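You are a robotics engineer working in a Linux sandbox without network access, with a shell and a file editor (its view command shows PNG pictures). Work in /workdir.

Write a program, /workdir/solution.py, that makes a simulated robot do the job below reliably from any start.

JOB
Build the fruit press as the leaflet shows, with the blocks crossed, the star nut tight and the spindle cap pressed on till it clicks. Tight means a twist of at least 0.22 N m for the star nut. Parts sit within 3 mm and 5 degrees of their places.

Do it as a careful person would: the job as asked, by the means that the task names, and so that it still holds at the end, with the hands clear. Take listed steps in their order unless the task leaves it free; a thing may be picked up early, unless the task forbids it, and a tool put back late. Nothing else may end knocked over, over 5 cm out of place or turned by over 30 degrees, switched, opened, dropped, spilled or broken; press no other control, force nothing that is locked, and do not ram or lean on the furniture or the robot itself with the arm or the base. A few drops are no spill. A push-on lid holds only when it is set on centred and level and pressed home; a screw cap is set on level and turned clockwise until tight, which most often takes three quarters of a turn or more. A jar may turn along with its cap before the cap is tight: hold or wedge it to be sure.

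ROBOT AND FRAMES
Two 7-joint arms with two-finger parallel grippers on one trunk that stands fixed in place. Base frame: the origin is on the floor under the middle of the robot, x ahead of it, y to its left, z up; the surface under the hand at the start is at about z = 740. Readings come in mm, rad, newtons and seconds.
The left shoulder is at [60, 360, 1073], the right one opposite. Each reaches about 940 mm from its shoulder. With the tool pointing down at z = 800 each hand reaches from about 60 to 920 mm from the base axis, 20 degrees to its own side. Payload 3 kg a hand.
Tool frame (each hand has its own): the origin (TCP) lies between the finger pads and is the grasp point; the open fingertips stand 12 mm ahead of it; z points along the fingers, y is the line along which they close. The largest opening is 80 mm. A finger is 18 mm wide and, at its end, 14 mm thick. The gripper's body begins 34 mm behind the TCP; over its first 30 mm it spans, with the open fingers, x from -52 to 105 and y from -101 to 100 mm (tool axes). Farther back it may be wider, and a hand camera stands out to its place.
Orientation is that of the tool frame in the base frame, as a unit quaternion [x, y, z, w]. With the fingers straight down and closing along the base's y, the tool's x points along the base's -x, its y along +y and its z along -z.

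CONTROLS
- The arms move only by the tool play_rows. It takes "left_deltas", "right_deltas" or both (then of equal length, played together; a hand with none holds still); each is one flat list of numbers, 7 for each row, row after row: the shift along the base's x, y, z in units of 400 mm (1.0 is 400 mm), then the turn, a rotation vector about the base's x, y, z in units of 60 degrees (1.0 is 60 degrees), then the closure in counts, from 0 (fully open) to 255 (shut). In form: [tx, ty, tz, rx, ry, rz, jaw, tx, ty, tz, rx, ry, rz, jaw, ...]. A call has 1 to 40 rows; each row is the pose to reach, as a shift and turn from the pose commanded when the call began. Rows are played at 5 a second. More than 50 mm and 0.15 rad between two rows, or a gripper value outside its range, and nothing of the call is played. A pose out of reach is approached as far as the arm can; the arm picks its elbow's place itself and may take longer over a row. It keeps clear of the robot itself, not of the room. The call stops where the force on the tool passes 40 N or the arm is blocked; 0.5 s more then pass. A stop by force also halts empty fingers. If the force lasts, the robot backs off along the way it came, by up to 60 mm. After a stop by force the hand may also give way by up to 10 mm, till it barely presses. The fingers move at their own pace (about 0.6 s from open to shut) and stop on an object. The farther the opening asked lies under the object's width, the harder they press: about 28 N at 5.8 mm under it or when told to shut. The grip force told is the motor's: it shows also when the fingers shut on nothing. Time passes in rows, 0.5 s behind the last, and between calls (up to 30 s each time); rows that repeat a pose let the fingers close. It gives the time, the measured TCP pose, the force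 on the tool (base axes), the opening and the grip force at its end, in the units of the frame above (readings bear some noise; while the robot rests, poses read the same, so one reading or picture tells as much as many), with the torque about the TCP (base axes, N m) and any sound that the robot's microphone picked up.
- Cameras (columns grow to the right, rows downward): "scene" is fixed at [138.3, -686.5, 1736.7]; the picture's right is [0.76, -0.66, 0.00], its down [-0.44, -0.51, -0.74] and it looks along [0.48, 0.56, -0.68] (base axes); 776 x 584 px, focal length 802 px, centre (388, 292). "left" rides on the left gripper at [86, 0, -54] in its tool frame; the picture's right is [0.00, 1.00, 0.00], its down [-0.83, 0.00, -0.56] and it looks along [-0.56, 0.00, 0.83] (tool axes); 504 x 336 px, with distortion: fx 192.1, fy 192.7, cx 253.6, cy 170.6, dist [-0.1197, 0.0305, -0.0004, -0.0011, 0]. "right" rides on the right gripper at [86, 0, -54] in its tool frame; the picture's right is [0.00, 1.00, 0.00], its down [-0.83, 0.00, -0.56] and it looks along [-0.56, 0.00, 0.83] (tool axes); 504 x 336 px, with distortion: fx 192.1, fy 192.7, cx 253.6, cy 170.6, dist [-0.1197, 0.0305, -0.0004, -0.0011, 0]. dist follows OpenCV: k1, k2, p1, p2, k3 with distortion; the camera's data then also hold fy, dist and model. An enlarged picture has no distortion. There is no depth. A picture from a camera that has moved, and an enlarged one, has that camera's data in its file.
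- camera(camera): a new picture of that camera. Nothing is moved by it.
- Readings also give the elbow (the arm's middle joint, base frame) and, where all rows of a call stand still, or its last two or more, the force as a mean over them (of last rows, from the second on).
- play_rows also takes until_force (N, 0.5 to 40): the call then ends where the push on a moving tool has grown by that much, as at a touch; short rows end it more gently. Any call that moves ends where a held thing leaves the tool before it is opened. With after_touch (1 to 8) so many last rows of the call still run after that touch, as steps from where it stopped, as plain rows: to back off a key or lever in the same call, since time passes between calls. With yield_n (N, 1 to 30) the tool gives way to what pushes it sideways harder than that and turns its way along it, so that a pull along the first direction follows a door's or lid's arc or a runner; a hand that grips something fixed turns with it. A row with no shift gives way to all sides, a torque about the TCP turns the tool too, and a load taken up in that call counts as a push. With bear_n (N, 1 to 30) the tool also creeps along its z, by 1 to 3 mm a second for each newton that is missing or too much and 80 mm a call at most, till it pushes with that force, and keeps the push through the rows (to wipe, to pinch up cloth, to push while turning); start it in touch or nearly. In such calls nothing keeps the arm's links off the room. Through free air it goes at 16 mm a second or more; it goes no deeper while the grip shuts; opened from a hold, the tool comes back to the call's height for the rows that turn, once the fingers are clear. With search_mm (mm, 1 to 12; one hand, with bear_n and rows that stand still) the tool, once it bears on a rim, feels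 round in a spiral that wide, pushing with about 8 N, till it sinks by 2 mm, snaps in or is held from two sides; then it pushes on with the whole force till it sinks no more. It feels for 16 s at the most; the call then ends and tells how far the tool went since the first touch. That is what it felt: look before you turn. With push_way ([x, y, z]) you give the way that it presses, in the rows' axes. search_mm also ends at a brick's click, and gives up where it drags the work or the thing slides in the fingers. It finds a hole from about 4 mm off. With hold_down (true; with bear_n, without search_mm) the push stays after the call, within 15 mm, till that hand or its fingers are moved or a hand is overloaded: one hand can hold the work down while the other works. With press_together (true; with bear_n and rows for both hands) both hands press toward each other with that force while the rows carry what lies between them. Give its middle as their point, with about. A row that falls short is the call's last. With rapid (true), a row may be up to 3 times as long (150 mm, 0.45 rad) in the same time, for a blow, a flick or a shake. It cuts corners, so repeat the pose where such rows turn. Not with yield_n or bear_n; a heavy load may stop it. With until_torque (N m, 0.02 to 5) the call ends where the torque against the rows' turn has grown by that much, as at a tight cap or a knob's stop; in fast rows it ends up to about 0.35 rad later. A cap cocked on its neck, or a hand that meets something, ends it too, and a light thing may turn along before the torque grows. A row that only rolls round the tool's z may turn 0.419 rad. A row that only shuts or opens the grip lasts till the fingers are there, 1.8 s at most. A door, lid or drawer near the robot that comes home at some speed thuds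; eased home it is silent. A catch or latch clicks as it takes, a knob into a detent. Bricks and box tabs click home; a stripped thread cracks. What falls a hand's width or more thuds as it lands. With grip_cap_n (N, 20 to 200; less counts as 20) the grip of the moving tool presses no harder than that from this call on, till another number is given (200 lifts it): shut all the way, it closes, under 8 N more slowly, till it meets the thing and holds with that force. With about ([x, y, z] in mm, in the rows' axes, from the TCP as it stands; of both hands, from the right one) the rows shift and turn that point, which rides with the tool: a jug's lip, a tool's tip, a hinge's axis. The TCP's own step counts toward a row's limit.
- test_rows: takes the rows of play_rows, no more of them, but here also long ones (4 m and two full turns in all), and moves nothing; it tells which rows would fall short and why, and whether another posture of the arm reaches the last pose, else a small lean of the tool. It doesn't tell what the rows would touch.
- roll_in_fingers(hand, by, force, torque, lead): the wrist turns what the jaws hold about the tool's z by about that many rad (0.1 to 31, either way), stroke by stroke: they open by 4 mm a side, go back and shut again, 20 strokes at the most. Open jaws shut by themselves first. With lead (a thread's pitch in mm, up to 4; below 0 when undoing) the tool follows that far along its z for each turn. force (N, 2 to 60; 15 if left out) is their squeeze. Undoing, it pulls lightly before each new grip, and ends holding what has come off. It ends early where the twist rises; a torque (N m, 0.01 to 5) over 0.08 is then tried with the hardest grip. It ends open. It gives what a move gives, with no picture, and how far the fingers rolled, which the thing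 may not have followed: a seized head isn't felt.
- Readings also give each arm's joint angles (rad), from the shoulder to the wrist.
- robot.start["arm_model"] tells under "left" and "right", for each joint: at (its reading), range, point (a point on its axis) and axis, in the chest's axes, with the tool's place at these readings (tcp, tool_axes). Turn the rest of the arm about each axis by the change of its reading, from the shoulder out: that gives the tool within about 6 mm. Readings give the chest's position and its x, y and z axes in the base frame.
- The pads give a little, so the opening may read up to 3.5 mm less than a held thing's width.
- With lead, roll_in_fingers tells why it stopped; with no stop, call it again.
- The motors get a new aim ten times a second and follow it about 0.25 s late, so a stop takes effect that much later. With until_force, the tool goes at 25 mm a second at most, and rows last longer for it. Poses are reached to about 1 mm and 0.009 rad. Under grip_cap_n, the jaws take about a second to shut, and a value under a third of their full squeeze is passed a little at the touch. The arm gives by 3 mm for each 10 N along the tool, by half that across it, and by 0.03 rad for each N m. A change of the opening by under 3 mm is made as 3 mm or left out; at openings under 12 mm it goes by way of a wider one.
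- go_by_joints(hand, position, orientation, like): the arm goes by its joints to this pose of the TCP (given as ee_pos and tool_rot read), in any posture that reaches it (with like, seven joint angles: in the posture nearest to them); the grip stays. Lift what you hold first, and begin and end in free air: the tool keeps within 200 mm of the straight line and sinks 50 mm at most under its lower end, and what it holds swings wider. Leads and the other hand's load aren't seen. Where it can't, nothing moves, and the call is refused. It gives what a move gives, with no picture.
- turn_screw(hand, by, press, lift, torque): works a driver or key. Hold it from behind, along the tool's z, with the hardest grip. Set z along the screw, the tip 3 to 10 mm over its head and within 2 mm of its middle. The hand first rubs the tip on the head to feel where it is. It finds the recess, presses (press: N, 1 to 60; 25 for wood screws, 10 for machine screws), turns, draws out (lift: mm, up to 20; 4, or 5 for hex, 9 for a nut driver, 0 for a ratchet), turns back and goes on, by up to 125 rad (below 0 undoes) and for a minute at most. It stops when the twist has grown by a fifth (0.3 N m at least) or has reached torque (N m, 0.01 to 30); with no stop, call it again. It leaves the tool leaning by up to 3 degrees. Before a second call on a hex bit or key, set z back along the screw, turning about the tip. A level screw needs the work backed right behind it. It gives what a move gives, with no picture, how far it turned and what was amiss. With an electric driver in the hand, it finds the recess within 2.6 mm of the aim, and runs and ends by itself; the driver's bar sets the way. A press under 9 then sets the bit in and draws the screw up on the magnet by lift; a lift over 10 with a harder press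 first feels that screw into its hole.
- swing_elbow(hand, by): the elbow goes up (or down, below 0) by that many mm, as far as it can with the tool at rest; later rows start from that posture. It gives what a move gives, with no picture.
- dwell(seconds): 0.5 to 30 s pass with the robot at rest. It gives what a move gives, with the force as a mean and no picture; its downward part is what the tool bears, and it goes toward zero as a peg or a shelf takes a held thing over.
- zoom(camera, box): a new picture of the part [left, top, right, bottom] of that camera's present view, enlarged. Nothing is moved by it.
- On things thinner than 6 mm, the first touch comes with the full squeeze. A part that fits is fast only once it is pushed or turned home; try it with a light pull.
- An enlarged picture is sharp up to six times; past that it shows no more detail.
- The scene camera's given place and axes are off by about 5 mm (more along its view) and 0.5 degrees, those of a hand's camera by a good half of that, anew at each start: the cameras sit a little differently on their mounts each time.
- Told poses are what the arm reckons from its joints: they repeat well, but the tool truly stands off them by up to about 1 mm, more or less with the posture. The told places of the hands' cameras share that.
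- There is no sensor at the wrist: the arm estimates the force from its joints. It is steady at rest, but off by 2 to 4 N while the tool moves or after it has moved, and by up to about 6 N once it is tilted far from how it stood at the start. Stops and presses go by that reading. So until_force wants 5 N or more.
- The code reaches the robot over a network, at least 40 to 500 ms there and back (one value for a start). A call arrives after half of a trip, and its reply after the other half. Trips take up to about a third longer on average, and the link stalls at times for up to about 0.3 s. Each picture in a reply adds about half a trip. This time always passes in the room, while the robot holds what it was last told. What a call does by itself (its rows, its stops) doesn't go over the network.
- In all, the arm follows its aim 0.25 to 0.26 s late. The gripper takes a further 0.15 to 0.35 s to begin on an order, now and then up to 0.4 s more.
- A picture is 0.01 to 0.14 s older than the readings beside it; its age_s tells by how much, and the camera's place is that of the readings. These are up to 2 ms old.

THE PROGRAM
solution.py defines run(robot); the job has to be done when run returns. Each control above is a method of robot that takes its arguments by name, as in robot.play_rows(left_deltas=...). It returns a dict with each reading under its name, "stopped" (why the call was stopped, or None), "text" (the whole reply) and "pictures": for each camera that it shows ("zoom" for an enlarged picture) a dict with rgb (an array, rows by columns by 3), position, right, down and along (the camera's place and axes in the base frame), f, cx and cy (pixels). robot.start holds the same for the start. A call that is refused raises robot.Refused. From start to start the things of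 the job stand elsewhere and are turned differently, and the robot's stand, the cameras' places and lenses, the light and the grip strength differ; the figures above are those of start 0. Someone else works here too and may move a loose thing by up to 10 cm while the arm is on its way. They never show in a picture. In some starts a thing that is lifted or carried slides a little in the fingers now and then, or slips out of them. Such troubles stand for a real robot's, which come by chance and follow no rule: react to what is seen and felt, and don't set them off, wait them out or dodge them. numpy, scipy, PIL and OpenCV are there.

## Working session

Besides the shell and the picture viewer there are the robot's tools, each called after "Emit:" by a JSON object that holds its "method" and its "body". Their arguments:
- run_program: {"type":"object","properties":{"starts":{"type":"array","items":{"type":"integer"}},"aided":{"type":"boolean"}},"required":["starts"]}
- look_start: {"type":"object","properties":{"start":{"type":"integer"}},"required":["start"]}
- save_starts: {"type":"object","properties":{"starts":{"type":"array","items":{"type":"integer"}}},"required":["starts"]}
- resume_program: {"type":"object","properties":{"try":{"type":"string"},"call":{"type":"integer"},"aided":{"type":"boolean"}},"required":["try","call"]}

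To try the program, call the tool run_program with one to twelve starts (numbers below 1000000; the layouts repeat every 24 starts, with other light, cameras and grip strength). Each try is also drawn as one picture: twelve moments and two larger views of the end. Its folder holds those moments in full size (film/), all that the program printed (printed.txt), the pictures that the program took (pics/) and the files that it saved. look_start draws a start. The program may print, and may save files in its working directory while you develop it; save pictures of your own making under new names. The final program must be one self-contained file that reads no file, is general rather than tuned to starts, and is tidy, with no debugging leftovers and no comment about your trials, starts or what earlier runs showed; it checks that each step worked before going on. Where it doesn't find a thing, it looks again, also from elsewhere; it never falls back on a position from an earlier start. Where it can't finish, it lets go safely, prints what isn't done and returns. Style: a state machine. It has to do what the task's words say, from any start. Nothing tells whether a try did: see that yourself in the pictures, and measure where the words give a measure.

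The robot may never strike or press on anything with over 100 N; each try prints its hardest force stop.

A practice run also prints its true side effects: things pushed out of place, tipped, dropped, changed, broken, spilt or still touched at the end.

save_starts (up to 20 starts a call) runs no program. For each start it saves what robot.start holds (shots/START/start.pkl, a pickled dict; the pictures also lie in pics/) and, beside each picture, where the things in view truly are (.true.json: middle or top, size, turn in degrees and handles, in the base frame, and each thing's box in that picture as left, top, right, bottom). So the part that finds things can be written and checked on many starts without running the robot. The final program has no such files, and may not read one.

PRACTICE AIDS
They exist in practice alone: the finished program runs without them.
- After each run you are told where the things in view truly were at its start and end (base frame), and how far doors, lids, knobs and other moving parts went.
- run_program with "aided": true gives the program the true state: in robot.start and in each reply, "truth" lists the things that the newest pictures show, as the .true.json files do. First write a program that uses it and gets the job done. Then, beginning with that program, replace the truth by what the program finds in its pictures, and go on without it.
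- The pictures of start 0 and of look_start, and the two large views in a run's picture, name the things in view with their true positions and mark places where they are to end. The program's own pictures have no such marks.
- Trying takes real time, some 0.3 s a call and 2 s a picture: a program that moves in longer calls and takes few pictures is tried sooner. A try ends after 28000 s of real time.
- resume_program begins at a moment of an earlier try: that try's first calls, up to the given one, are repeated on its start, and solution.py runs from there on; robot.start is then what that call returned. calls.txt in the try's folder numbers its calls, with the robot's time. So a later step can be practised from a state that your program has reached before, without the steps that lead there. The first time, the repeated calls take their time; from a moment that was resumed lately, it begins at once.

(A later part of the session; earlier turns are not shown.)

```bash
cd /workdir; ls runs/041_start116 | head -20; ls runs/041_start116/ov | sed -n '/^08[5-9]\|^09[0-2]/p' | tr '\n' ' '; cat src/h_builder.py
```

```text
calls.txt
film
film.png
log.txt
ov
pics
printed.txt
solution.py
st
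0857.jpg 0857.pkl 0860.jpg 0860.pkl 0862.jpg 0862.pkl 0865.jpg 0865.pkl 0873.pkl 0875.pkl 0880.pkl 0882.pkl 0887.jpg 0887.pkl 0890.jpg 0890.pkl 0893.jpg 0893.pkl 0898.pkl 0900.pkl 0905.pkl 0907.pkl 0912.pkl 0914.pkl 0916.jpg 0916.pkl 0919.jpg 0919.pkl 0922.jpg 0922.pkl 0927.pkl 0929.pkl # ---------------------------------------------------------------------------------------------
# The state machine

class State(Enum):
    SURVEY = auto()
    CHOOSE = auto()
    CALIBRATE = auto()
    EXAMINE = auto()
    PICK = auto()
    SLIDE = auto()
    DRAG = auto()
    GAUGE = auto()
    SET_DOWN = auto()
    INSERT = auto()
    VERIFY = auto()
    TIGHTEN = auto()
    PRESS = auto()
    RECOVER = auto()
    INSPECT = auto()
    LEAVE = auto()
    DONE = auto()


LOOKOUTS = [[("left", 660, 400), ("left", 660, 130), ("right", 660, -130), ("right", 660, -380)],
            [("left", 790, 400), ("left", 790, 130)],
            [("left", 570, 400), ("left", 570, 130)],
            [("right", 790, -130), ("right", 790, -380), ("right", 570, -130), ("right", 570, -380)]]
CALIBRATION_POSES = [(-170, 34), (-185, 8), (-115, 18), (-55, 0), (0, -18), (55, 0)]    # turn and lean, degrees
FRAME_OUTLINE = np.vstack([at_height(circle(68, 12), RING_TOP), (0, 0, SPINDLE_TOP)])
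NUDGES = [(0, -1.3), (0, 1.3), (1.3, 0), (-1.3, 0)]                                     # in the axes of a part that sticks
CLEAR_HEIGHT = 1010.0
FAINT, PLAIN = 0.35, 0.55       # scores of a part in the press


class Builder:
    def __init__(self, robot):
        self.robot = robot
        self.arms = {side: Arm(robot, side) for side in ("left", "right")}
        self.bench = Bench()
        self.planner = Planner(self.bench, list(self.arms.values()))
        self.frame_goal = None
        self.arranged = False
        self.job = None
        self.held = None            # pose of the job's thing in the tool, while the jaws hold it
        self.grasp_width = None     # how wide the jaws stood when that pose was found
        self.suspect = None         # the thing to be examined
        self.trouble = None
        self.patience = 30          # how many more setbacks and detours are put up with
        self.surveys = self.strokes = 0
        self.state = State.SURVEY

    def run(self):
        while self.state is not State.DONE:
            try:
                self.state = getattr(self, self.state.name.lower())()
            except (Trouble, self.robot.Refused) as trouble:
                print(f"{self.state.name.lower()}: {trouble}")
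                self.trouble = trouble
                self.patience -= 1
                self.state = State.RECOVER if self.patience > -8 else State.DONE
        self.report()

    def report(self):
        bench = self.bench
        counts = Counter(step.kind.name for step in STEPS if step not in bench.built)
        undone = [f"{count} x {name} not in place" for name, count in counts.items()]
        undone += ["the star nut is not tight"] * (not bench.tight) + ["the cap has not clicked"] * (not bench.clicked)
        print("Not done: " + "; ".join(undone) if undone else "The fruit press is built.")

    # Moving about

    def travel(self, arm, goal):
        """Up, across and down to the goal, clear of all that is known."""
        if arm.is_twisted:
            arm.swing()
        load = self.job.thing if self.held is not None and arm is self.job.arm else None
        relief, start = self.bench.relief(without=load), arm.tool
        skin = hand_skin(arm.opening) if load is None else np.vstack([hand_skin(arm.width), apply(self.held, load.kind.skin)])
        level, margin = 0.0, 15 if load is None else 25
        for step in (start, *arm.between(start, goal, pace=15.0)):
            points = np.vstack([apply(step, skin), arm.forearm(step)])
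            level = max(level, step[2, 3] + max(relief.overlap(points, 12), TABLE + 20 - points[:, 2].min()) + margin)
        if start[2, 3] < level:
            arm.go(shift(z=level - start[2, 3]) @ start)
        arm.cruise(shift(z=max(0.0, level - goal[2, 3])) @ goal)
        if goal[2, 3] < level:
            arm.go(goal)

    def take_turn(self, arm):
        """Gets the other arm out of the way."""
        other = self.other(arm)
        if apart(other.tool, other.rest)[0] > 30:
            other.swing(other.rest)

    def other(self, arm):
        return next(other for other in self.arms.values() if other is not arm)

    def let_go(self):
        self.job.arm.set_opening(self.job.grip.width + self.job.grip.slack)
        self.held = None

    def calibrated(self):
        return all(arm.calibrated for arm in self.arms.values())

    def grasp(self):
        """The grip that the hand really has."""
        return Grip(inv(self.held), self.job.grip.width, self.job.grip.slack)

    def holds(self, thing):
        return self.held is not None and thing is self.job.thing

    # Looking

    def sight(self, view, thing, reach, rise, screens=()):
        """Brings the pose of a resting thing up to date, unless it is hidden behind things that are known."""
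        kind, shape, guess = thing.kind, thing.kind.shape, thing.pose
        screens = [*screens, *((other.kind.shape, other.pose) for other in self.bench.things()
                               if other is not thing and not self.holds(other) and apart(other.pose, guess)[0] < 220)]
        if len(view.edges_of(shape, guess, screens)[0]) < 25:
            return
        if kind is STAVE and abs(guess[2, 2]) < 0.8:
            rise = 0        # one view of a lying stave doesn't tell its height
        twist = 0.0 if thing.is_round else min(0.2, reach / 50)
        sighting = locate(view, shape, guess, reach, rise, twist, screens, 4 if reach > 5 else 1)
        if kind is CAP and reach > 5 and not thing.examined:
            other = self.bench.best_lie(thing, [view], 15)
            sighting = other if other.evidence > sighting.evidence + 3 else sighting
            thing.doubtful |= abs(sighting.pose[2, 2]) < 0.8    # one view may mix up the ends of a lying cap
        if sighting.score < 0.75 * kind.least:
            raise Trouble(f"the {kind.name} doesn't show where it was", suspect=thing)
        thing.pose = sighting.pose

    def look_at(self, arm, thing, reach, rise, screens=()):
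        outline = FRAME_OUTLINE if thing.kind is FRAME_KIND else thing.kind.shape.bounds
        points = apply(thing.pose, outline)
        view = arm.look(np.vstack([points + reach + 3, points - reach - 3]), least=45.0)
        self.sight(view, thing, reach, rise, screens)
        return view

    def has_slid(self, view):
        """Whether there are signs that the held thing isn't in the jaws as it was."""
        job, shape, guess = self.job, self.job.thing.kind.shape, view.tool @ self.held
        if not job.arm.spans(job.grip.width):
            raise Trouble(f"the {job.thing.kind.name} has left the jaws")
        screens = [(part.kind.shape, part.pose) for part in self.bench.press()]
        kept = fit([view], shape, guess, view.tool, (0.7, 0.5, 0.7, 0.005, 0.01, 0.005), screens)
        slid = search([view], shape, guess, view.tool, lattice(x=span(7, 0.7), z=span(7, 0.7), ry=span(0.24, 0.03)),
                      (1.5, 0.7, 1.5, 0.01, 0.03, 0.01), screens)
        signs = kept.score < 0.58 or slid.evidence - kept.evidence > 0.1 * slid.count or abs(job.arm.width - self.grasp_width) > 0.35
        return signs and job.gaugings < job.tries + 2

    def sight_seat(self, view, part, lifts, twist=0.16):
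        """Finds how high a part sits on the spindle or in its slot, and how it is turned. Tells how well it shows."""
        shape, axes, twist = part.kind.shape, part.pose, twist if part.kind.period else 0.0
        screens = [(other.kind.shape, other.pose) for other in self.bench.press() if other is not part]
        spread = (0.15, 0.15, 2, 0.003, 0.003, 0.03 if twist else 1e-5)
        sighting = fit([view], shape, axes, axes, spread, screens)
        found = search([view], shape, axes, axes, lattice(z=np.arange(*lifts, 0.5), rz=span(twist, 0.02)), spread, screens, 2)
        if found.score > sighting.score + (0.1 if sighting.score > 0.7 else 0.0):
            sighting = found
        change = inv(axes) @ sighting.pose
        part.seat = part.seat @ upright((0, 0, change[2, 3]), yaw_of(change))
        return sighting.score

    def look_over_seat(self, reach):
        """A view of the frame and the held part, and whether enough of the frame shows to bring its pose up to date."""
        arm, shape, frame = self.job.arm, self.job.thing.kind.shape, self.bench.frame
        view = arm.look(np.vstack([apply(frame.pose, FRAME_OUTLINE), apply(arm.tool @ self.held, shape.bounds)]))
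        screens = [(shape, view.tool @ self.held)]
        frame_shows = len(view.edges_of(FRAME, frame.pose, screens)[0]) > 100
        if frame_shows:
            self.sight(view, frame, reach, 2, screens)
        return view, frame_shows

    def over_seat(self, lift, aside=(0, 0)):
        """The tool's pose that has the held part so far over its seat, and so far aside in its own axes."""
        return self.bench.frame.pose @ self.job.target @ shift(*aside, lift) @ inv(self.held)

    def lift_over(self, goal):
        return self.job.arm.tool[2, 3] - goal[2, 3]

    # States

    def survey(self):
        """Looks over the table from above till all that is needed is found; each time from other spots."""
        bench, views, searched = self.bench, [], 0
        nudge = turned((min(self.surveys, 1) * 35, 0), 2.4 * self.surveys)
        self.surveys += 1
        for lookouts in LOOKOUTS:
            for side, *spot in lookouts:
                arm = self.arms[side]
                self.take_turn(arm)
                if self.held is None:
                    arm.opening = FULL_OPENING
                self.travel(arm, arm.vantage(np.append(spot + nudge, TABLE), PI, rad(34), 400))
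                views.append(arm.look(apply(arm.tool @ CAMERA_IN_TOOL, [(-300, -270, 400), (300, 170, 400)])))
                bench.note_room(views[-1])
            if bench.frame.pose is None:
                bench.find_frame(views)
            if bench.frame.pose is None:
                continue
            if not self.calibrated():
                return State.CALIBRATE
            if bench.rack.pose is None:
                bench.find_rack(views)
            if bench.rack.pose is not None:
                bench.find_parts(views[searched:])
                searched = len(views)
                if not any(bench.lacking(kind) for kind in KINDS):
                    break
        for kind in KINDS:
            if searched and bench.lacking(kind):
                bench.find_stray(kind, views)
        return State.CHOOSE

    def choose(self):
        bench = self.bench
        if self.held is not None:
            return State.INSERT if self.job.step else State.SET_DOWN
        if self.patience <= 0:
            return State.LEAVE
        if bench.frame.pose is not None and not self.calibrated():
            return State.CALIBRATE
        if bench.frame.pose is None or bench.rack.pose is None:
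            self.patience -= 4
            return State.SURVEY
        if NUT_STEP in bench.built and not bench.tight:
            return State.TIGHTEN
        if len(bench.built) == len(STEPS):
            return State.INSPECT
        wanted = bench.next_steps()[0].kind
        things = [thing for thing in bench.loose if thing.kind is wanted]
        if not things:
            print(f"no {wanted.name} is in sight")
            self.patience -= 4
            return State.SURVEY
        job = None
        if not self.arranged:
            if self.frame_goal is None:
                self.frame_goal = self.planner.frame_place()
            job = self.planner.arranging_job(self.frame_goal)
            self.arranged = job is None
        job = job or self.planner.next_job()
        self.suspect = next((thing for thing in things if not thing.examined), None)
        if job is None and self.suspect:
            return State.EXAMINE
        job = job or cheapest(self.planner.dragging_job(thing) for thing in things)
        if job is None:
            print(f"no hand can bring a {wanted.name} to its place")
            self.patience -= 3
            for thing in things:
                bench.forget(thing)
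            self.frame_goal, self.arranged = None, False
            return State.SURVEY
        self.job, self.suspect, job.thing.pose = job, job.thing, job.start
        return State.EXAMINE if job.thing.doubtful and job.thing is not bench.frame else State.PICK

    def calibrate(self):
        """Finds how a camera sits on its mount, from pictures of the frame taken all round."""
        arm, frame, views = [arm for arm in self.arms.values() if not arm.calibrated][-1], self.bench.frame, []
        self.take_turn(arm)
        for turn, lean in CALIBRATION_POSES:
            middle = apply(frame.pose, (0, 0, RING_TOP))
            self.travel(arm, arm.vantage(middle, arm.bearing(middle) + arm.sense * rad(turn), rad(lean), 215, aside=35))
            views.append((self.look_at(arm, frame, 18, 10), frame.pose))
        marks = np.vstack([at_height(circle(60, 4), RING_TOP), (0, 0, SPINDLE_TOP)])
        for _ in range(2):
            fits = [fit([view], FRAME, where, shift(*apply(where, (0, 0, RING_TOP))), (5, 5, 5, 0.03, 0.03, 0.03)).pose
                    for view, where in views]
            seen = [apply(inv(view.camera) @ where, marks) for (view, _), where in zip(views, fits)]

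            def misses(amounts):
                mount, where = pose(amounts[:3], amounts[3:6]), frame.pose @ upright(amounts[6:9], amounts[9])
                return np.ravel([apply(view.told @ mount, points) - apply(where, marks) for (view, _), points in zip(views, seen)])

            amounts = least_squares(misses, np.zeros(10), loss="soft_l1", x_scale=[1, 1, 1, 0.01, 0.01, 0.01, 1, 1, 1, 0.01]).x
            error = np.sqrt(np.mean(misses(amounts) ** 2))
            if error > 1.5:
                raise Trouble("the pictures of the frame don't agree")
            arm.mount, frame.pose = pose(amounts[:3], amounts[3:6]), frame.pose @ upright(amounts[6:9], amounts[9])
            views = [(View(view.picture, arm.mount, view.width), frame.pose) for view, _ in views]
        arm.calibrated = True
        return State.SURVEY if self.calibrated() else State.CALIBRATE

    def examine(self):
        """Looks from three sides at a thing that may be tipped, or gone."""
        bench, thing = self.bench, self.suspect
        arm, shape, views = min(self.arms.values(), key=lambda arm: norm(thing.middle - arm.shoulder)), thing.kind.shape, []
        self.take_turn(arm)
        bounds = np.vstack([apply(thing.pose, shape.bounds) + margin for margin in (-30, 30)])
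        for turn in rad([-180, -100, 0]):
            self.travel(arm, arm.vantage(thing.middle, arm.bearing(thing.middle) + arm.sense * turn, rad(8), 320))
< truncated lines 302-318 >
...rm.opening = min(grip.width + grip.slack, FULL_OPENING)
        try:
            self.travel(arm, shift(z=HOVER) @ thing.pose @ grip.tool)
        except Trouble:
            thing.shunned.append(thing.pose @ grip.tool)
            raise
        self.look_at(arm, thing, 15, rises[0])
        if apart(thing.pose, planned)[1] > 0.3 or norm((thing.pose - planned)[2, :3]) > 0.1:
            raise Trouble(f"the {thing.kind.name} lies otherwise than it seemed")
        clear = apply(thing.pose, thing.kind.skin)[:, 2].max() + 5 - apply(thing.pose, grip.skin)[:, 2].min()
        if arm.move(shift(z=min(clear, HOVER)) @ thing.pose @ grip.tool, pace=5.0, until_force=10):
            thing.shunned.append(arm.tool)
            raise Trouble(f"the hand met something on its way to the {thing.kind.name}", suspect=thing)
        self.look_at(arm, thing, 4, rises[1])
        goal = thing.pose @ grip.tool
        arm.settle(shift(z=self.lift_over(goal)) @ goal, within=0.8)
        if arm.move(goal, pace=4.0, until_force=8) and apart(arm.tool, goal)[0] > 2.5:
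            thing.shunned.append(goal)
            raise Trouble(f"the fingers met something over the {thing.kind.name}", suspect=thing)
        self.look_at(arm, thing, 3, rises[2])
        arm.settle(thing.pose @ grip.tool, within=0.6)
        arm.set_opening(0)
        if not arm.spans(grip.width):
            raise Trouble(f"the jaws missed the {thing.kind.name}", suspect=thing)
        if thing is self.bench.frame:
            return State.SLIDE
        if not grip.width:
            return State.DRAG
        self.held = inv(arm.tool) @ thing.pose
        self.held[1, 3] = inv(grip.tool)[1, 3]
        job.start = job.start if job.tries else thing.pose
        arm.go(shift(z=26) @ arm.tool, pace=8.0)
        self.grasp_width = arm.width
        return State.INSERT if job.step else State.SET_DOWN

    def slide(self):
        """Draws the frame over the table by its upper ring. The hand also pulls upward, so that the frame doesn't tip."""
        job, frame = self.job, self.bench.frame
        arm, start, way = job.arm, job.arm.tool, place_of(job.target - frame.pose) * (1, 1, 0)
        path = [(0, 2), (0, 4), (0, 6), *((share, 7 + 2 * share) for share in np.linspace(0, 1, int(norm(way) / 2) + 2)),
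                (1, 6), (0.99, 3), (0.99, 1), (0.99, 1)]
        stopped = arm.play([shift(*share * way + (0, 0, lift)) @ start for share, lift in path], grip_cap_n=26)
        frame.pose = shift(*place_of(arm.tool - start)[:2]) @ frame.pose
        self.let_go()
        self.patience -= 1
        arm.go(shift(z=HOVER + 40) @ arm.tool, pace=15.0, grip_cap_n=200)
        self.look_at(arm, frame, 25, 2)
        arm.require(stopped)
        return State.CHOOSE

    def drag(self):
        """Draws a thing out of a tight spot, with the shut fingertips bearing lightly on its top. It may lag behind them."""
        arm, thing, path = self.job.arm, self.job.thing, self.job.path
        thing.doubtful, thing.examined, thing.shunned = True, False, []
        self.patience -= 1
        arm.move(shift(z=-TOUCH_GAP - 8) @ arm.tool, pace=1.5, until_force=7)
        start, ways = arm.tool, np.vstack([np.linspace(*ends, 4) for ends in zip(path, path[1:])])
        stopped = arm.play([shift(*way) @ start for way in ways], bear_n=10, push_way=[0, 0, -1])
        thing.pose = shift(*0.75 * place_of(arm.tool - start)[:2]) @ thing.pose
        arm.go(shift(z=HOVER) @ arm.tool, pace=15.0)
        arm.require(stopped)
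        self.look_at(arm, thing, 30, 2)
        return State.CHOOSE

    def gauge(self):
        """Shows the held thing to the other hand's camera, which tells its tilt; the hand's own then tells its place."""
        job = self.job
        arm, other, shape = job.arm, self.other(job.arm), job.thing.kind.shape
        job.gaugings += 1
        self.travel(arm, hand_pose((660, self.bench.rack.pose[1, 3] - 280 + arm.sense * 190, 960), PI, rad(35)))
        guess, axes = arm.tool @ self.held, arm.tool
        bounds = np.vstack([apply(guess, shape.bounds) + margin for margin in (-25, 25)])
        self.travel(other, other.vantage(bounds.mean(0), -other.sense * PI / 2, rad(-35), 420))
        across, own = other.look(bounds), arm.look(bounds)
        screens = hand_screens(arm.tool, arm.width) + [(part.kind.shape, part.pose) for part in self.bench.press()]
        shifts, stiff = lattice(x=span(6, 0.6), z=span(6, 0.6)), (1.5, 0.5, 1.5, 0.003, 0.003, 0.003)
        kept = search([across], shape, guess, axes, shifts, stiff, screens), fit([own], shape, guess, axes, (0.5, *stiff[1:]))
        choices = []
        for tilt in (-0.6, 0.0, 0.6):
            tilted = search([across], shape, stepped(guess, axes, (0, 0, 0, 0, tilt, 0)), axes,
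                            lattice(x=span(20, 1), z=span(20, 1), ry=span(0.33, 0.03)), (3, 0.5, 3, 0.003, 0.05, 0.003), screens)
            choices.append((tilted, search([own], shape, tilted.pose, axes, shifts, stiff)))
        slid = max(choices, key=lambda pair: sum(found.evidence for found in pair))
        self.grasp_width = arm.width
        if sum(found.evidence for found in slid) > sum(max(found.evidence, 0) + 0.05 * found.count for found in kept):
            self.held = inv(axes) @ slid[1].pose
            if job.step and not self.planner.reseat(job, self.grasp()):
                job.step, job.target = None, job.start
        return State.CHOOSE

    def set_down(self):
        """Lowers the held thing till it touches, and lets go. One that the hand can't bring level is left to settle."""
        job = self.job
        arm, thing = job.arm, job.thing
        level = hold_at(arm, self.grasp(), [job.target], self.bench.relief(without=thing), 3) is not None
        goal = job.target @ (inv(self.held) if level else job.grip.tool)
        self.take_turn(arm)
        self.travel(arm, shift(z=HOVER) @ goal)
        if self.has_slid(arm.look(apply(arm.tool @ self.held, thing.kind.shape.bounds))):
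            return State.GAUGE
        arm.settle(shift(z=HOVER) @ goal, within=0.8)
        touched = arm.move(shift(z=14) @ goal, pace=5.0, until_force=8) or arm.move(shift(z=-14) @ goal, pace=2.0, until_force=6)
        early, last_try = self.lift_over(goal) > 10, job.tries >= 5 or self.patience <= 0
        if not arm.spans(job.grip.width) or ((not touched or (early and level)) and not last_try):
            raise Trouble(f"the {thing.kind.name} has not come to stand")
        thing.pose = job.target if early else shift(*place_of(arm.tool - goal)) @ job.target
        thing.doubtful, thing.examined, thing.shunned = early or not level, False, []
        self.let_go()
        self.patience -= 1
        arm.go(shift(z=45) @ arm.tool, pace=15.0)
        self.look_at(arm, thing, 8, 4)
        return State.CHOOSE

    def insert(self):
        job = self.job
        arm, step = job.arm, job.step
        entry = step.entry - step.seat[2, 3]
        self.take_turn(arm)
        self.travel(arm, self.over_seat(entry + 28))
        view, frame_shows = self.look_over_seat(8)
        if self.has_slid(view):
            return State.GAUGE
        if not frame_shows:
            self.travel(arm, shift(*place_of(self.bench.frame.pose - view.camera)[:2]) @ arm.tool)
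            self.look_over_seat(8)
            self.travel(arm, self.over_seat(entry + 28))
        arm.settle(self.over_seat(entry + 28), within=1.0)
        arm.require(arm.move(self.over_seat(entry + 3), pace=5.0, until_force=9))
        self.look_over_seat(2)
        arm.settle(self.over_seat(entry + 3), within=0.6)
        arm.heard, end = "", step.slide or -4
        if not arm.move(self.over_seat(entry - 5), pace=1.0, until_force=9):
            arm.move(*(self.over_seat(lift, (0, aside)) for lift, aside in step.bow), self.over_seat(end), pace=4.0, until_force=9)
        for aside in NUDGES:
            lift = self.lift_over(self.over_seat(0))
            if lift < step.slide + 6 or lift > entry + 3 or not arm.spans(job.grip.width):
                break
            arm.go(self.over_seat(lift + 3), pace=3.0)
            if not arm.move(self.over_seat(lift + 3, aside), self.over_seat(lift - 4, aside), pace=1.5, until_force=12):
                arm.move(self.over_seat(end), pace=3.0, until_force=10)
        if self.lift_over(self.over_seat(0)) > step.slide + 6 or not arm.spans(job.grip.width):
            raise Trouble(f"the {step.kind.name} doesn't go in")
        if step is CAP_STEP:
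            return State.PRESS
        self.let_go()
        return State.VERIFY

    def verify(self):
        """Looks at the part aslant, in doubt till two views agree; one that isn't seated is taken up again."""
        job, bench = self.job, self.bench
        arm, thing, kind, heading, seats = job.arm, job.thing, job.thing.kind, yaw_of(job.arm.tool), []
        thing.pose = bench.frame.pose @ job.target
        top = apply(thing.pose, (0, 0, max(kind.skin[:, 2].max(), RING_TOP - job.target[2, 3])))
        for swing in rad([0, 50, -50, 100, -100]):
            part = Fitted(kind, bench.frame, job.target)
            self.travel(arm, arm.vantage(top, heading + swing, rad(8), 190))
            view = self.look_at(arm, bench.frame, 3, 2, [(kind.shape, part.pose)])
            if self.sight_seat(view, part, (-4, 25)) < (PLAIN if thing.doubtful else FAINT):
                continue
            lift, turn = apart(job.target, part.seat)
            seated, agreed = lift < 5 and (turn < rad(3.5) or kind is NUT), any(apart(seat, part.seat)[0] < 2.5 for seat in seats)
            if seated and (agreed or not thing.doubtful):
                bench.loose.remove(thing)
                bench.built[job.step] = part
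                return State.CHOOSE
            if agreed:
                print(f"the {kind.name} is {lift:.0f} mm and {np.degrees(turn):.0f} degrees off its seat")
                thing.pose, job.tries = part.pose, job.tries + 1
                self.patience -= 1
                return State.PICK if self.patience > 0 else State.LEAVE
            seats.append(part.seat)
        raise Trouble(f"the {kind.name} doesn't show in the press", missing=thing)

    def tighten(self):
        """One stroke on the star nut. It is tight when the hand's twist falls far enough as the jaws let go."""
        bench, nut = self.bench, self.bench.built[NUT_STEP]
        self.strokes += 1
        if self.strokes > 24:
            return State.LEAVE
        hold = self.planner.wrench_hold(nut)
        arm, grasp = hold.arm, inv(nut.pose) @ hold.pose @ WRENCH.tool
        self.take_turn(arm)
        arm.opening = WRENCH.width + WRENCH.slack
        self.travel(arm, shift(z=35) @ nut.pose @ grasp)
        if self.sight_seat(self.look_at(arm, bench.frame, 3, 2), nut, (-3, 3), 0.3) < FAINT:
            raise Trouble("the star nut doesn't show on the spindle")
        arm.go(nut.pose @ grasp, pace=10.0)
        arm.settle(nut.pose @ grasp, within=0.6)
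        arm.set_opening(0)
        if not arm.spans(WRENCH.width):
            raise Trouble("the jaws missed the star nut")
        arm.go(shift(z=-1) @ arm.tool)
        axis, heading, height = place_of(nut.pose), arm.heading(arm.tool, arm.roll), nut.seat[2, 3] - NUT_HOME
        if arm.screw(axis, arm.clockwise_room(arm.tool) - 0.5, LEAD, 0.04 if height < 3.5 else 0.2, until_torque=0.3):
            for _ in range(10):
                if arm.torque[2] < 0.5:
                    arm.screw(axis, rad(2), LEAD, 0.04)
        twist, turn = arm.torque[2], heading - arm.heading(arm.tool, arm.roll)
        arm.set_opening(WRENCH.width + WRENCH.slack)
        nut.seat = nut.seat @ upright((0, 0, -LEAD * turn / (2 * PI)), -turn)
        bench.tight = twist - arm.torque[2] > 0.36 and nut.seat[2, 3] < NUT_HOME + 2.5
        return State.CHOOSE

    def press(self):
        """Pushes the cap down on the spindle, harder each time, till it clicks."""
        arm = self.job.arm
        for force in (12, 20, 30, None):
            self.bench.clicked = "snap" in arm.heard or "click" in arm.heard
            if self.bench.clicked:
                self.let_go()
                return State.VERIFY
            if force:
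                arm.move(self.over_seat(-6), pace=1.0, until_force=force)
        raise Trouble("the cap doesn't click")

    def recover(self):
        """Gets the hands clear, then tries again, puts the load down or looks for what is missing."""
        bench, job = self.bench, self.job
        suspect, missing = (getattr(self.trouble, name, None) for name in ("suspect", "missing"))
        if suspect is not None:
            suspect.doubtful = True
            if suspect is bench.frame or suspect.examined:
                missing = suspect
        lost = self.held is not None and not job.arm.spans(job.grip.width)
        lost_in_press = lost and job.step and norm(place_of(job.arm.tool - self.over_seat(0))[:2]) < 6
        if lost:
            self.held, missing = None, job.thing
        for arm in self.arms.values():
            if arm.opening == 0 and self.held is None:
                arm.set_opening(max(arm.width + 10, job.grip.width + job.grip.slack))
            arm.rise_to(CLEAR_HEIGHT)
        if lost_in_press:
            job.thing.doubtful = True
            return State.VERIFY
        if missing is not None:
            bench.forget(missing)
            if missing is bench.frame:
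                self.frame_goal, self.arranged = None, False
            return State.SURVEY
        if self.held is None:
            return State.CHOOSE
        job.tries += 1
        if job.tries > 2 or self.patience <= 0:
            spare = self.planner.spare_place(job) if job.tries > 3 else None
            job.step, job.target = None, job.start if spare is None else spare
        return State.GAUGE if job.tries < 3 and self.patience > 0 else State.CHOOSE

    def inspect(self):
        """A last look, in doubt from several sides, at the parts that can have turned or risen since they were built in."""
        bench, arm = self.bench, self.job.arm
        top, heading = apply(bench.frame.pose, (0, 0, RING_TOP + 30)), yaw_of(arm.tool)
        unsure = [step for step in STEPS if step.kind in (BLOCK, CAP)]
        for swing in rad([0, 50, -50]):
            self.travel(arm, arm.vantage(top, heading + swing, rad(20), 200))
            view = self.look_at(arm, bench.frame, 3, 2)
            unsure = [step for step in unsure for part in [bench.built[step]]
                      if self.sight_seat(view, part, (-3, 3)) < FAINT or not step.accepts(part.seat)]
            if not unsure:
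                break
        for step in unsure:
            del bench.built[step]
        return State.LEAVE

    def leave(self):
        """Takes both hands well clear of the press."""
        left, right = self.arms.values()
        self.take_turn(right)
        for arm in (right, left):
            self.travel(arm, arm.home)
        return State.DONE


def run(robot):
    Builder(robot).run()
```

```bash
cd /workdir; grep -n "TOUCHES\|TOUCH_GAP" src/*.py | head; sed -n '/^CAP = /,/^$/p' src/e_parts.py; sed -n '/def cap_grip\|^def grip\|^class Grip/,/^$/p' src/e_parts.py; sed -n '/def posture/,/def forearm/p' src/d_arm.py; cat dev/lib.py | head -60
```

```text
src/e_parts.py:170:TOUCH_GAP = 6.0
src/e_parts.py:171:TOUCHES = [Grip(low_tool(0, 0, rad(lean), TOUCH_GAP), 0, 0, abs(lean) / 100) for lean in (-28, 0, 20, 40)]  # shut jaws over a spot
src/g_plan.py:172:            tool = shift(z=-TOUCH_GAP) @ touch.pose @ touch.grip.tool
src/g_plan.py:210:                for hold in self.holds([upright(spot + aside, yaw)], relief, TOUCHES, -TOUCH_GAP, shunned=thing.shunned)]
src/h_builder.py:364:        arm.move(shift(z=-TOUCH_GAP - 8) @ arm.tool, pace=1.5, until_force=7)
CAP = Kind("spindle cap", cap_shape(), 0, 0.72,
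           low_grips(22.2, 12) + [Grip(hand_pose((0, 0, z), 0, rad(lean)) @ shift(z=-7.5), 22.2, 12, 2.0, builds)
                                  for z, lean, builds in ((9.5, 60, True), (8.0, 150, False))],
           at_height(circle(4, 8), 12), is_black, [CAP_UPTURNED, CAP_ON_SIDE])

class Grip:
    tool: np.ndarray        # the TCP in the part's axes
    width: float            # of the part between the pads
    slack: float            # how much wider the jaws stand open round it
    cost: float = 0.0
    builds: bool = True     # False for a grip that only serves to set the part aside

    def posture(self, tools, near=sum(ROLL_RANGE) / 2):
        """Shoulder-to-wrist distance and last joint's angle for poses."""
        wrist = self.wrist(tools)
        x, y = (((wrist - place_of(tools)) * tools[..., :3, axis]).sum(-1) for axis in (0, 1))
        return norm(wrist - self.shoulder, axis=-1), near + wrap(self.sense * np.arctan2(y, x) - near)

    def clockwise_room(self, tool):
        """How far the hand can turn clockwise from a pose."""
        roll = self.posture(tool)[1]
        return roll - ROLL_RANGE[0] if self.side == "left" else ROLL_RANGE[1] - roll

    def strain(self, tools):
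        """0 for easy poses, more near the arm's limits and infinite beyond them."""
        stretch, roll = self.posture(tools)
        axis, line = tools[..., :3, 2], unit(self.wrist(tools) - self.shoulder)
        fold = np.clip((FOREARM ** 2 + stretch ** 2 - UPPER_ARM ** 2) / (2 * FOREARM * stretch), -1, 1)
        bend = np.arccos((axis * line).sum(-1)) - np.arccos(fold)
        swing = abs(unit(np.cross(axis, line))[..., 2])
        spare = np.minimum(roll - ROLL_RANGE[0], ROLL_RANGE[1] - roll)
        strain = (np.maximum(0, 1 - (MAX_STRETCH - stretch) / 40) + np.maximum(0, 1 - spare / 0.25) ** 2
                  + np.maximum(0, 1 - (bend - LEAST_BEND) / 0.18) + 8 * np.maximum(0, swing - 0.65) + abs(tools[..., 2, 1]))
        askew = (axis[..., 2] > -0.4) | (abs(tools[..., 2, 1]) > 0.45) | (swing > 0.85)
        return np.where((stretch > MAX_STRETCH) | (spare < -ROLL_EXTRA) | (bend < LEAST_BEND) | askew, np.inf, strain)

    def drawn_in(self, tool):
        """The pose, drawn level toward the shoulder as far as it takes to reach it."""
        for _ in range(3):
            excess = max(0.0, self.posture(tool)[0] - MAX_STRETCH - 3)
            tool = shift(*excess * unit((self.shoulder - place_of(tool))[:2])) @ tool
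        return tool

    def vantage(self, target, yaw, lean, distance, aside=0.0):
        """A pose of about that yaw whose camera has the target that far ahead, and that far toward the picture's top."""
        for _ in range(2):
            tool = hand_pose((0, 0, 0), yaw, lean)
            tool = self.drawn_in(shift(*target - apply(tool @ CAMERA_IN_TOOL, (0, -aside, distance))) @ tool)
            roll = self.posture(tool)[1]
            yaw += self.sense * (np.clip(roll, *ROLL_RANGE) - roll)
        return tool

    def heading(self, tool, *near):
        """The pose's yaw, unwound as the last joint has to be to get there."""
        rough = self.bearing(place_of(tool)) + self.sense * self.posture(tool, *near)[1]
        return rough + wrap(yaw_of(tool) - rough)

    def between(self, start, goal, pace=40.0, turn_pace=0.13):
        """Evenly spaced poses up to the goal, turning the way that the last joint allows."""
        slight = norm(place_of(goal - start)[:2]) < 50 and apart(start, goal)[1] < 0.3
        yaws = self.heading(start, self.roll), self.heading(goal, self.roll) if slight else self.heading(goal)
        first, last = (pose(rotvec=(0, 0, -yaw)) @ end for yaw, end in zip(yaws, (start, goal)))
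        tip = rotvec_of(last @ inv(first))
        distance = norm(place_of(goal) - place_of(start))
        count = int(max(distance / pace, np.hypot(yaws[1] - yaws[0], norm(tip)) / turn_pace)) + 1
        steps = []
        for share in np.arange(1, count + 1) / count:
            step = pose(rotvec=(0, 0, yaws[0] + share * (yaws[1] - yaws[0]))) @ pose(rotvec=share * tip) @ first
            step[:3, 3] = place_of(start) + share * (place_of(goal) - place_of(start))
            steps.append(self.drawn_in(step))
        return steps

    def play(self, steps, **options):
        """Plays poses as rows. Returns why the arm stopped early, or None."""
        closure, start = 255 * (1 - self.opening / FULL_OPENING), self.tool
        while steps:
            count = 1
            while count < min(len(steps), 40) and apart(start, steps[count])[1] < 2.9:
                count += 1
            batch, steps = steps[:count], steps[count:]
            rows = [float(value) for step in batch for value in
                    (*(place_of(step) - place_of(start)) / 400, *rotvec_of(step @ inv(start)) / (PI / 3), closure)]
            self.read(self.robot.play_rows(**{self.side + "_deltas": rows}, **options))
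            start = batch[-1]
            distance, angle = apart(self.tool, start)
            if self.reply["stopped"] or distance > 15 or angle > 0.1:
                return self.reply["stopped"] or "it fell short"
        return None

    def move(self, *goals, pace=40.0, **options):
        steps = []
        for start, goal in zip((self.tool, *goals), goals):
            steps += self.between(start, goal, pace)
            steps.append(steps[-1])
        return self.play(steps, **options)

    def require(self, stopped):
        if stopped:
            raise Trouble(f"the {self.side} arm stopped on its way: {stopped}")

    def go(self, *goals, **options):
        """A move through free air, which nothing may stop."""
        self.require(self.move(*goals, **options))

    def cruise(self, goal):
        """A long move through free air, in stages, with the elbow kept up."""
        steps = self.between(self.tool, goal)
        for stage in np.array_split(steps, -(-len(steps) // 8)):
            self.require(self.play([*stage, stage[-1]]))
            self.raise_elbow()

    def rise_to(self, height):
        if self.tool[2, 3] < height - 5:
            self.move(shift(z=height - self.tool[2, 3]) @ self.tool, pace=25.0)

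    def swing(self, goal=None):
        """Rises and goes by the joints into the plain posture, elbow up and forearm unrolled; on the spot without a goal."""
        self.rise_to(SWING_HEIGHT)
        end = self.tool if goal is None else goal
        plain = (-self.sense * self.bearing(self.wrist(end)), 0.4, 0.0, 1.9, 0.0, 0.7, self.posture(end)[1])
        try:
            self.read(self.robot.go_by_joints(hand=self.side, position=(place_of(end) - self.offset).tolist(),
                                              orientation=Rotation.from_matrix(end[:3, :3]).as_quat().tolist(),
                                              like=[float(angle) for angle in plain]))
            self.require(self.reply["stopped"])
        except self.robot.Refused:
            self.unroll()
            self.cruise(end)

    def unroll(self):
        """Bends the wrist and steers it round the forearm, with the TCP at rest, till the forearm is right side up."""
        for _ in range(16):
            forearm, bend, roll = self.joints[4:]
            if abs(forearm) < 0.5:
                return
            back = -0.45 * np.sign(forearm) * (bend > 0.2)
            changes = back, np.clip(0.5 - bend, -0.3, 0.3) / 1.5, np.clip(roll - back, *ROLL_RANGE) - roll
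            axes = [turn[:3, :3] @ axis for turn, axis in zip(self.link_turns(), self.model["axis"])][4:]
            self.play([pose(place_of(self.tool), share * np.dot(changes, axes)) @ shift(*-place_of(self.tool)) @ self.tool
                       for share in (0.25, 0.5, 0.75, 1, 1)])

    def link_turns(self):
        """How far each link has turned from the arm model's posture."""
        changes = (self.joints - self.model["at"])[:, None] * self.model["axis"]
        return accumulate((pose(rotvec=change) for change in changes), np.matmul)

    def screw(self, axis, angle, lead, pace, **options):
        """Turns clockwise round an upright axis, sinking by the lead for each turn."""
        turns = np.linspace(0, angle, int(angle / pace) + 2)[1:]
        steps = [upright(axis - (0, 0, lead * turn / (2 * PI)), -turn) @ shift(*-axis) @ self.tool for turn in turns]
        return self.play(steps + 2 * steps[-1:], **options)

    def settle(self, goal, within):
        for _ in range(3):
            if norm(place_of(self.tool - goal) * (1, 1, 0.5)) < within:
                break
            self.go(goal, pace=10.0)

    def raise_elbow(self):
        """Swings the elbow back up if it has drifted round the line from shoulder to wrist, above all outward."""
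        line = unit(apply(self.tool, (0, 0, -WRIST_BACK)) - self.shoulder)
        elbow = self.reply[self.side + "_elbow"] - self.shoulder
        aside = elbow - (elbow @ line) * line
        sag = norm(aside) * norm(line[:2]) - aside[2]
        if sag > 30 or (self.sense * np.cross(line, aside)[2] > 50 and self.sense * elbow[1] > 20):
            self.read(self.robot.swing_elbow(hand=self.side, by=float(1.3 * sag + 5)))

    def set_opening(self, opening, **options):
        self.opening = float(np.clip(opening, 0, FULL_OPENING))
        self.play([self.tool] * 3, **options)

    def spans(self, width):
        """Whether the shut jaws stand as they do on a thing of that width."""
        return width - 4.5 < self.width < width + 2

    def look(self, points, least=28.0):
        """An enlarged picture that holds the given points."""
        height, width = self.lens["rgb"].shape[:2]
        seen = apply(inv(self.tool @ CAMERA_IN_TOOL @ self.mount), points)
        flat = seen[:, :2] / np.maximum(seen[:, 2:], 1.0)
        square = np.minimum((flat ** 2).sum(1, keepdims=True), 3.0)
        k1, k2 = self.lens["dist"][:2]
        pixels = flat * (1 + k1 * square + k2 * square ** 2) * self.lens["f"] + (self.lens["cx"], self.lens["cy"])
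        low, high = np.clip([pixels.min(0), pixels.max(0)], 0, (width, height))
        half = np.array([width / height, 1.0])
        half = half * np.clip(((high - low) / 2 / half).max(), least, height / 2 - 0.01)
        middle = np.clip((low + high) / 2, half, (width, height) - half)
        box = [float(value) for value in (*(middle - half), *(middle + half))]
        view = View(self.robot.zoom(camera=self.side, box=box)["pictures"]["zoom"], self.mount, self.width)
        self.offset = place_of(view.tool) - place_of(self.told)
        return view


import pickle,sys,time,glob,os
for _f in sorted(glob.glob('/workdir/src/*.py')): exec(compile(open(_f).read(),_f,'exec'))
np.set_printoptions(suppress=True,linewidth=200,precision=2)
def P(T): return '(%.1f %.1f %.1f y%.1f)'%(*place_of(T),np.degrees(yaw_of(T)))
def V(run,n): return View(*pickle.load(open(glob.glob(f'/workdir/runs/{run}*/ov/{n:04d}.pkl')[0],'rb')))
def overlay(v,items,sc=2):
    im=cv2.resize(np.ascontiguousarray(v.picture['rgb'][...,::-1]),(504*sc,336*sc),interpolation=cv2.INTER_CUBIC);f=np.array([504*sc/v.image.shape[1],336*sc/v.image.shape[0]])
    for sh,T,scr in items:
        for p in v.pixels(apply(T,v.edges_of(sh,T,scr)[0])): cv2.circle(im,tuple(np.round(((p+.5)*f-.5)*16).astype(int)),14,(255,0,255),-1,cv2.LINE_AA,4)
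    return im
def tile(ims,cols):
    ims=list(ims)
    while len(ims)%cols: ims.append(ims[0]*0)
    cv2.imwrite('/workdir/dev/m.png',np.vstack([np.hstack(ims[i:i+cols]) for i in range(0,len(ims),cols)]))
def dims(make,p0,obs,round_=False):
    """fit sizes with the height fixed; obs: (view,pose,screens)"""
    p=np.array(p0,float);poses=[o[1] for o in obs]
    for it in range(4):
        sh=make(*p);J=[];R=[];W=[];n=len(p)
        for i,(v,_,scr) in enumerate(obs):
            T=poses[i]=v.fit(sh,poses[i],shift(*place_of(poses[i])),(3,3,1e-3,1e-5,1e-5,1e-5 if round_ else .05),scr,(4,3,2)).pose
            eye=apply(inv(T),place_of(v.camera));pts,tan=sh.edges(eye);ok=~sh.hides(pts,eye)&v.sees(apply(T,pts),scr)
            px=v.pixels(apply(T,pts[ok]));ways=v.ways(pts[ok],tan[ok],T);ac=turned(ways,PI/2);off,st=v.nearest_edges(px,ways,3)
            j=np.zeros((len(px),n+2*len(obs)))
            for k in range(n):
                q=make(*(p+1e-3*np.eye(n)[k])).edges(eye)[0]
                if len(q)==len(pts): j[:,k]=((v.pixels(apply(T,q[ok]))-px)*ac).sum(1)/1e-3
            for k in range(2): j[:,n+2*i+k]=((v.pixels(apply(T,pts[ok])+1e-3*np.eye(3)[k])-px)*ac).sum(1)/1e-3
            J.append(j);R.append(off);W.append(np.minimum(st/15,1)/(1+(off/1.2)**2))
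        J,R,W=np.vstack(J),np.hstack(R),np.hstack(W)
        p+=np.linalg.solve(J.T@(J*W[:,None])+2*np.eye(J.shape[1]),J.T@(W*R))[:n]
    return p
def B(run,call=None,state=''):
    """the builder as it was saved"""
    d=glob.glob(f'/workdir/runs/{run}' if run.endswith('/') else f'/workdir/runs/{run}*')[0]
    f=sorted(glob.glob(d+'/st/%s_%s*.pkl'%('%04d'%call if call is not None else '[0-9]*',state)))[-1]
    t={}
    for n,v in globals().items():
        if isinstance(v,(type,Shape)): t['g:'+n]=v
        if isinstance(v,Kind):
            t['k:'+n]=v;t['s:'+n]=v.shape
            for i,g in enumerate(v.grips+v.shifting_grips): t['p:%s:%d'%(n,i)]=g
    for i,s in enumerate(STEPS): t['t:%d'%i]=s
    for s in State: t['e:'+s.name]=s
    t['w']=WRENCH;t['robot']=None
    for s,l in pickle.load(open(d+'/st/lens.pkl','rb')).items(): t['lens:'+s]=l
    class Up(pickle.Unpickler):
        def persistent_load(self,k): return t.get(k)
    b=Up(open(f,'rb')).load();b.bench.room=b.bench.room.astype(float);b.bench.__dict__.setdefault('vanished',[]);[x.__dict__.setdefault('shunned',[]) for x in b.bench.things()]
    return b
```

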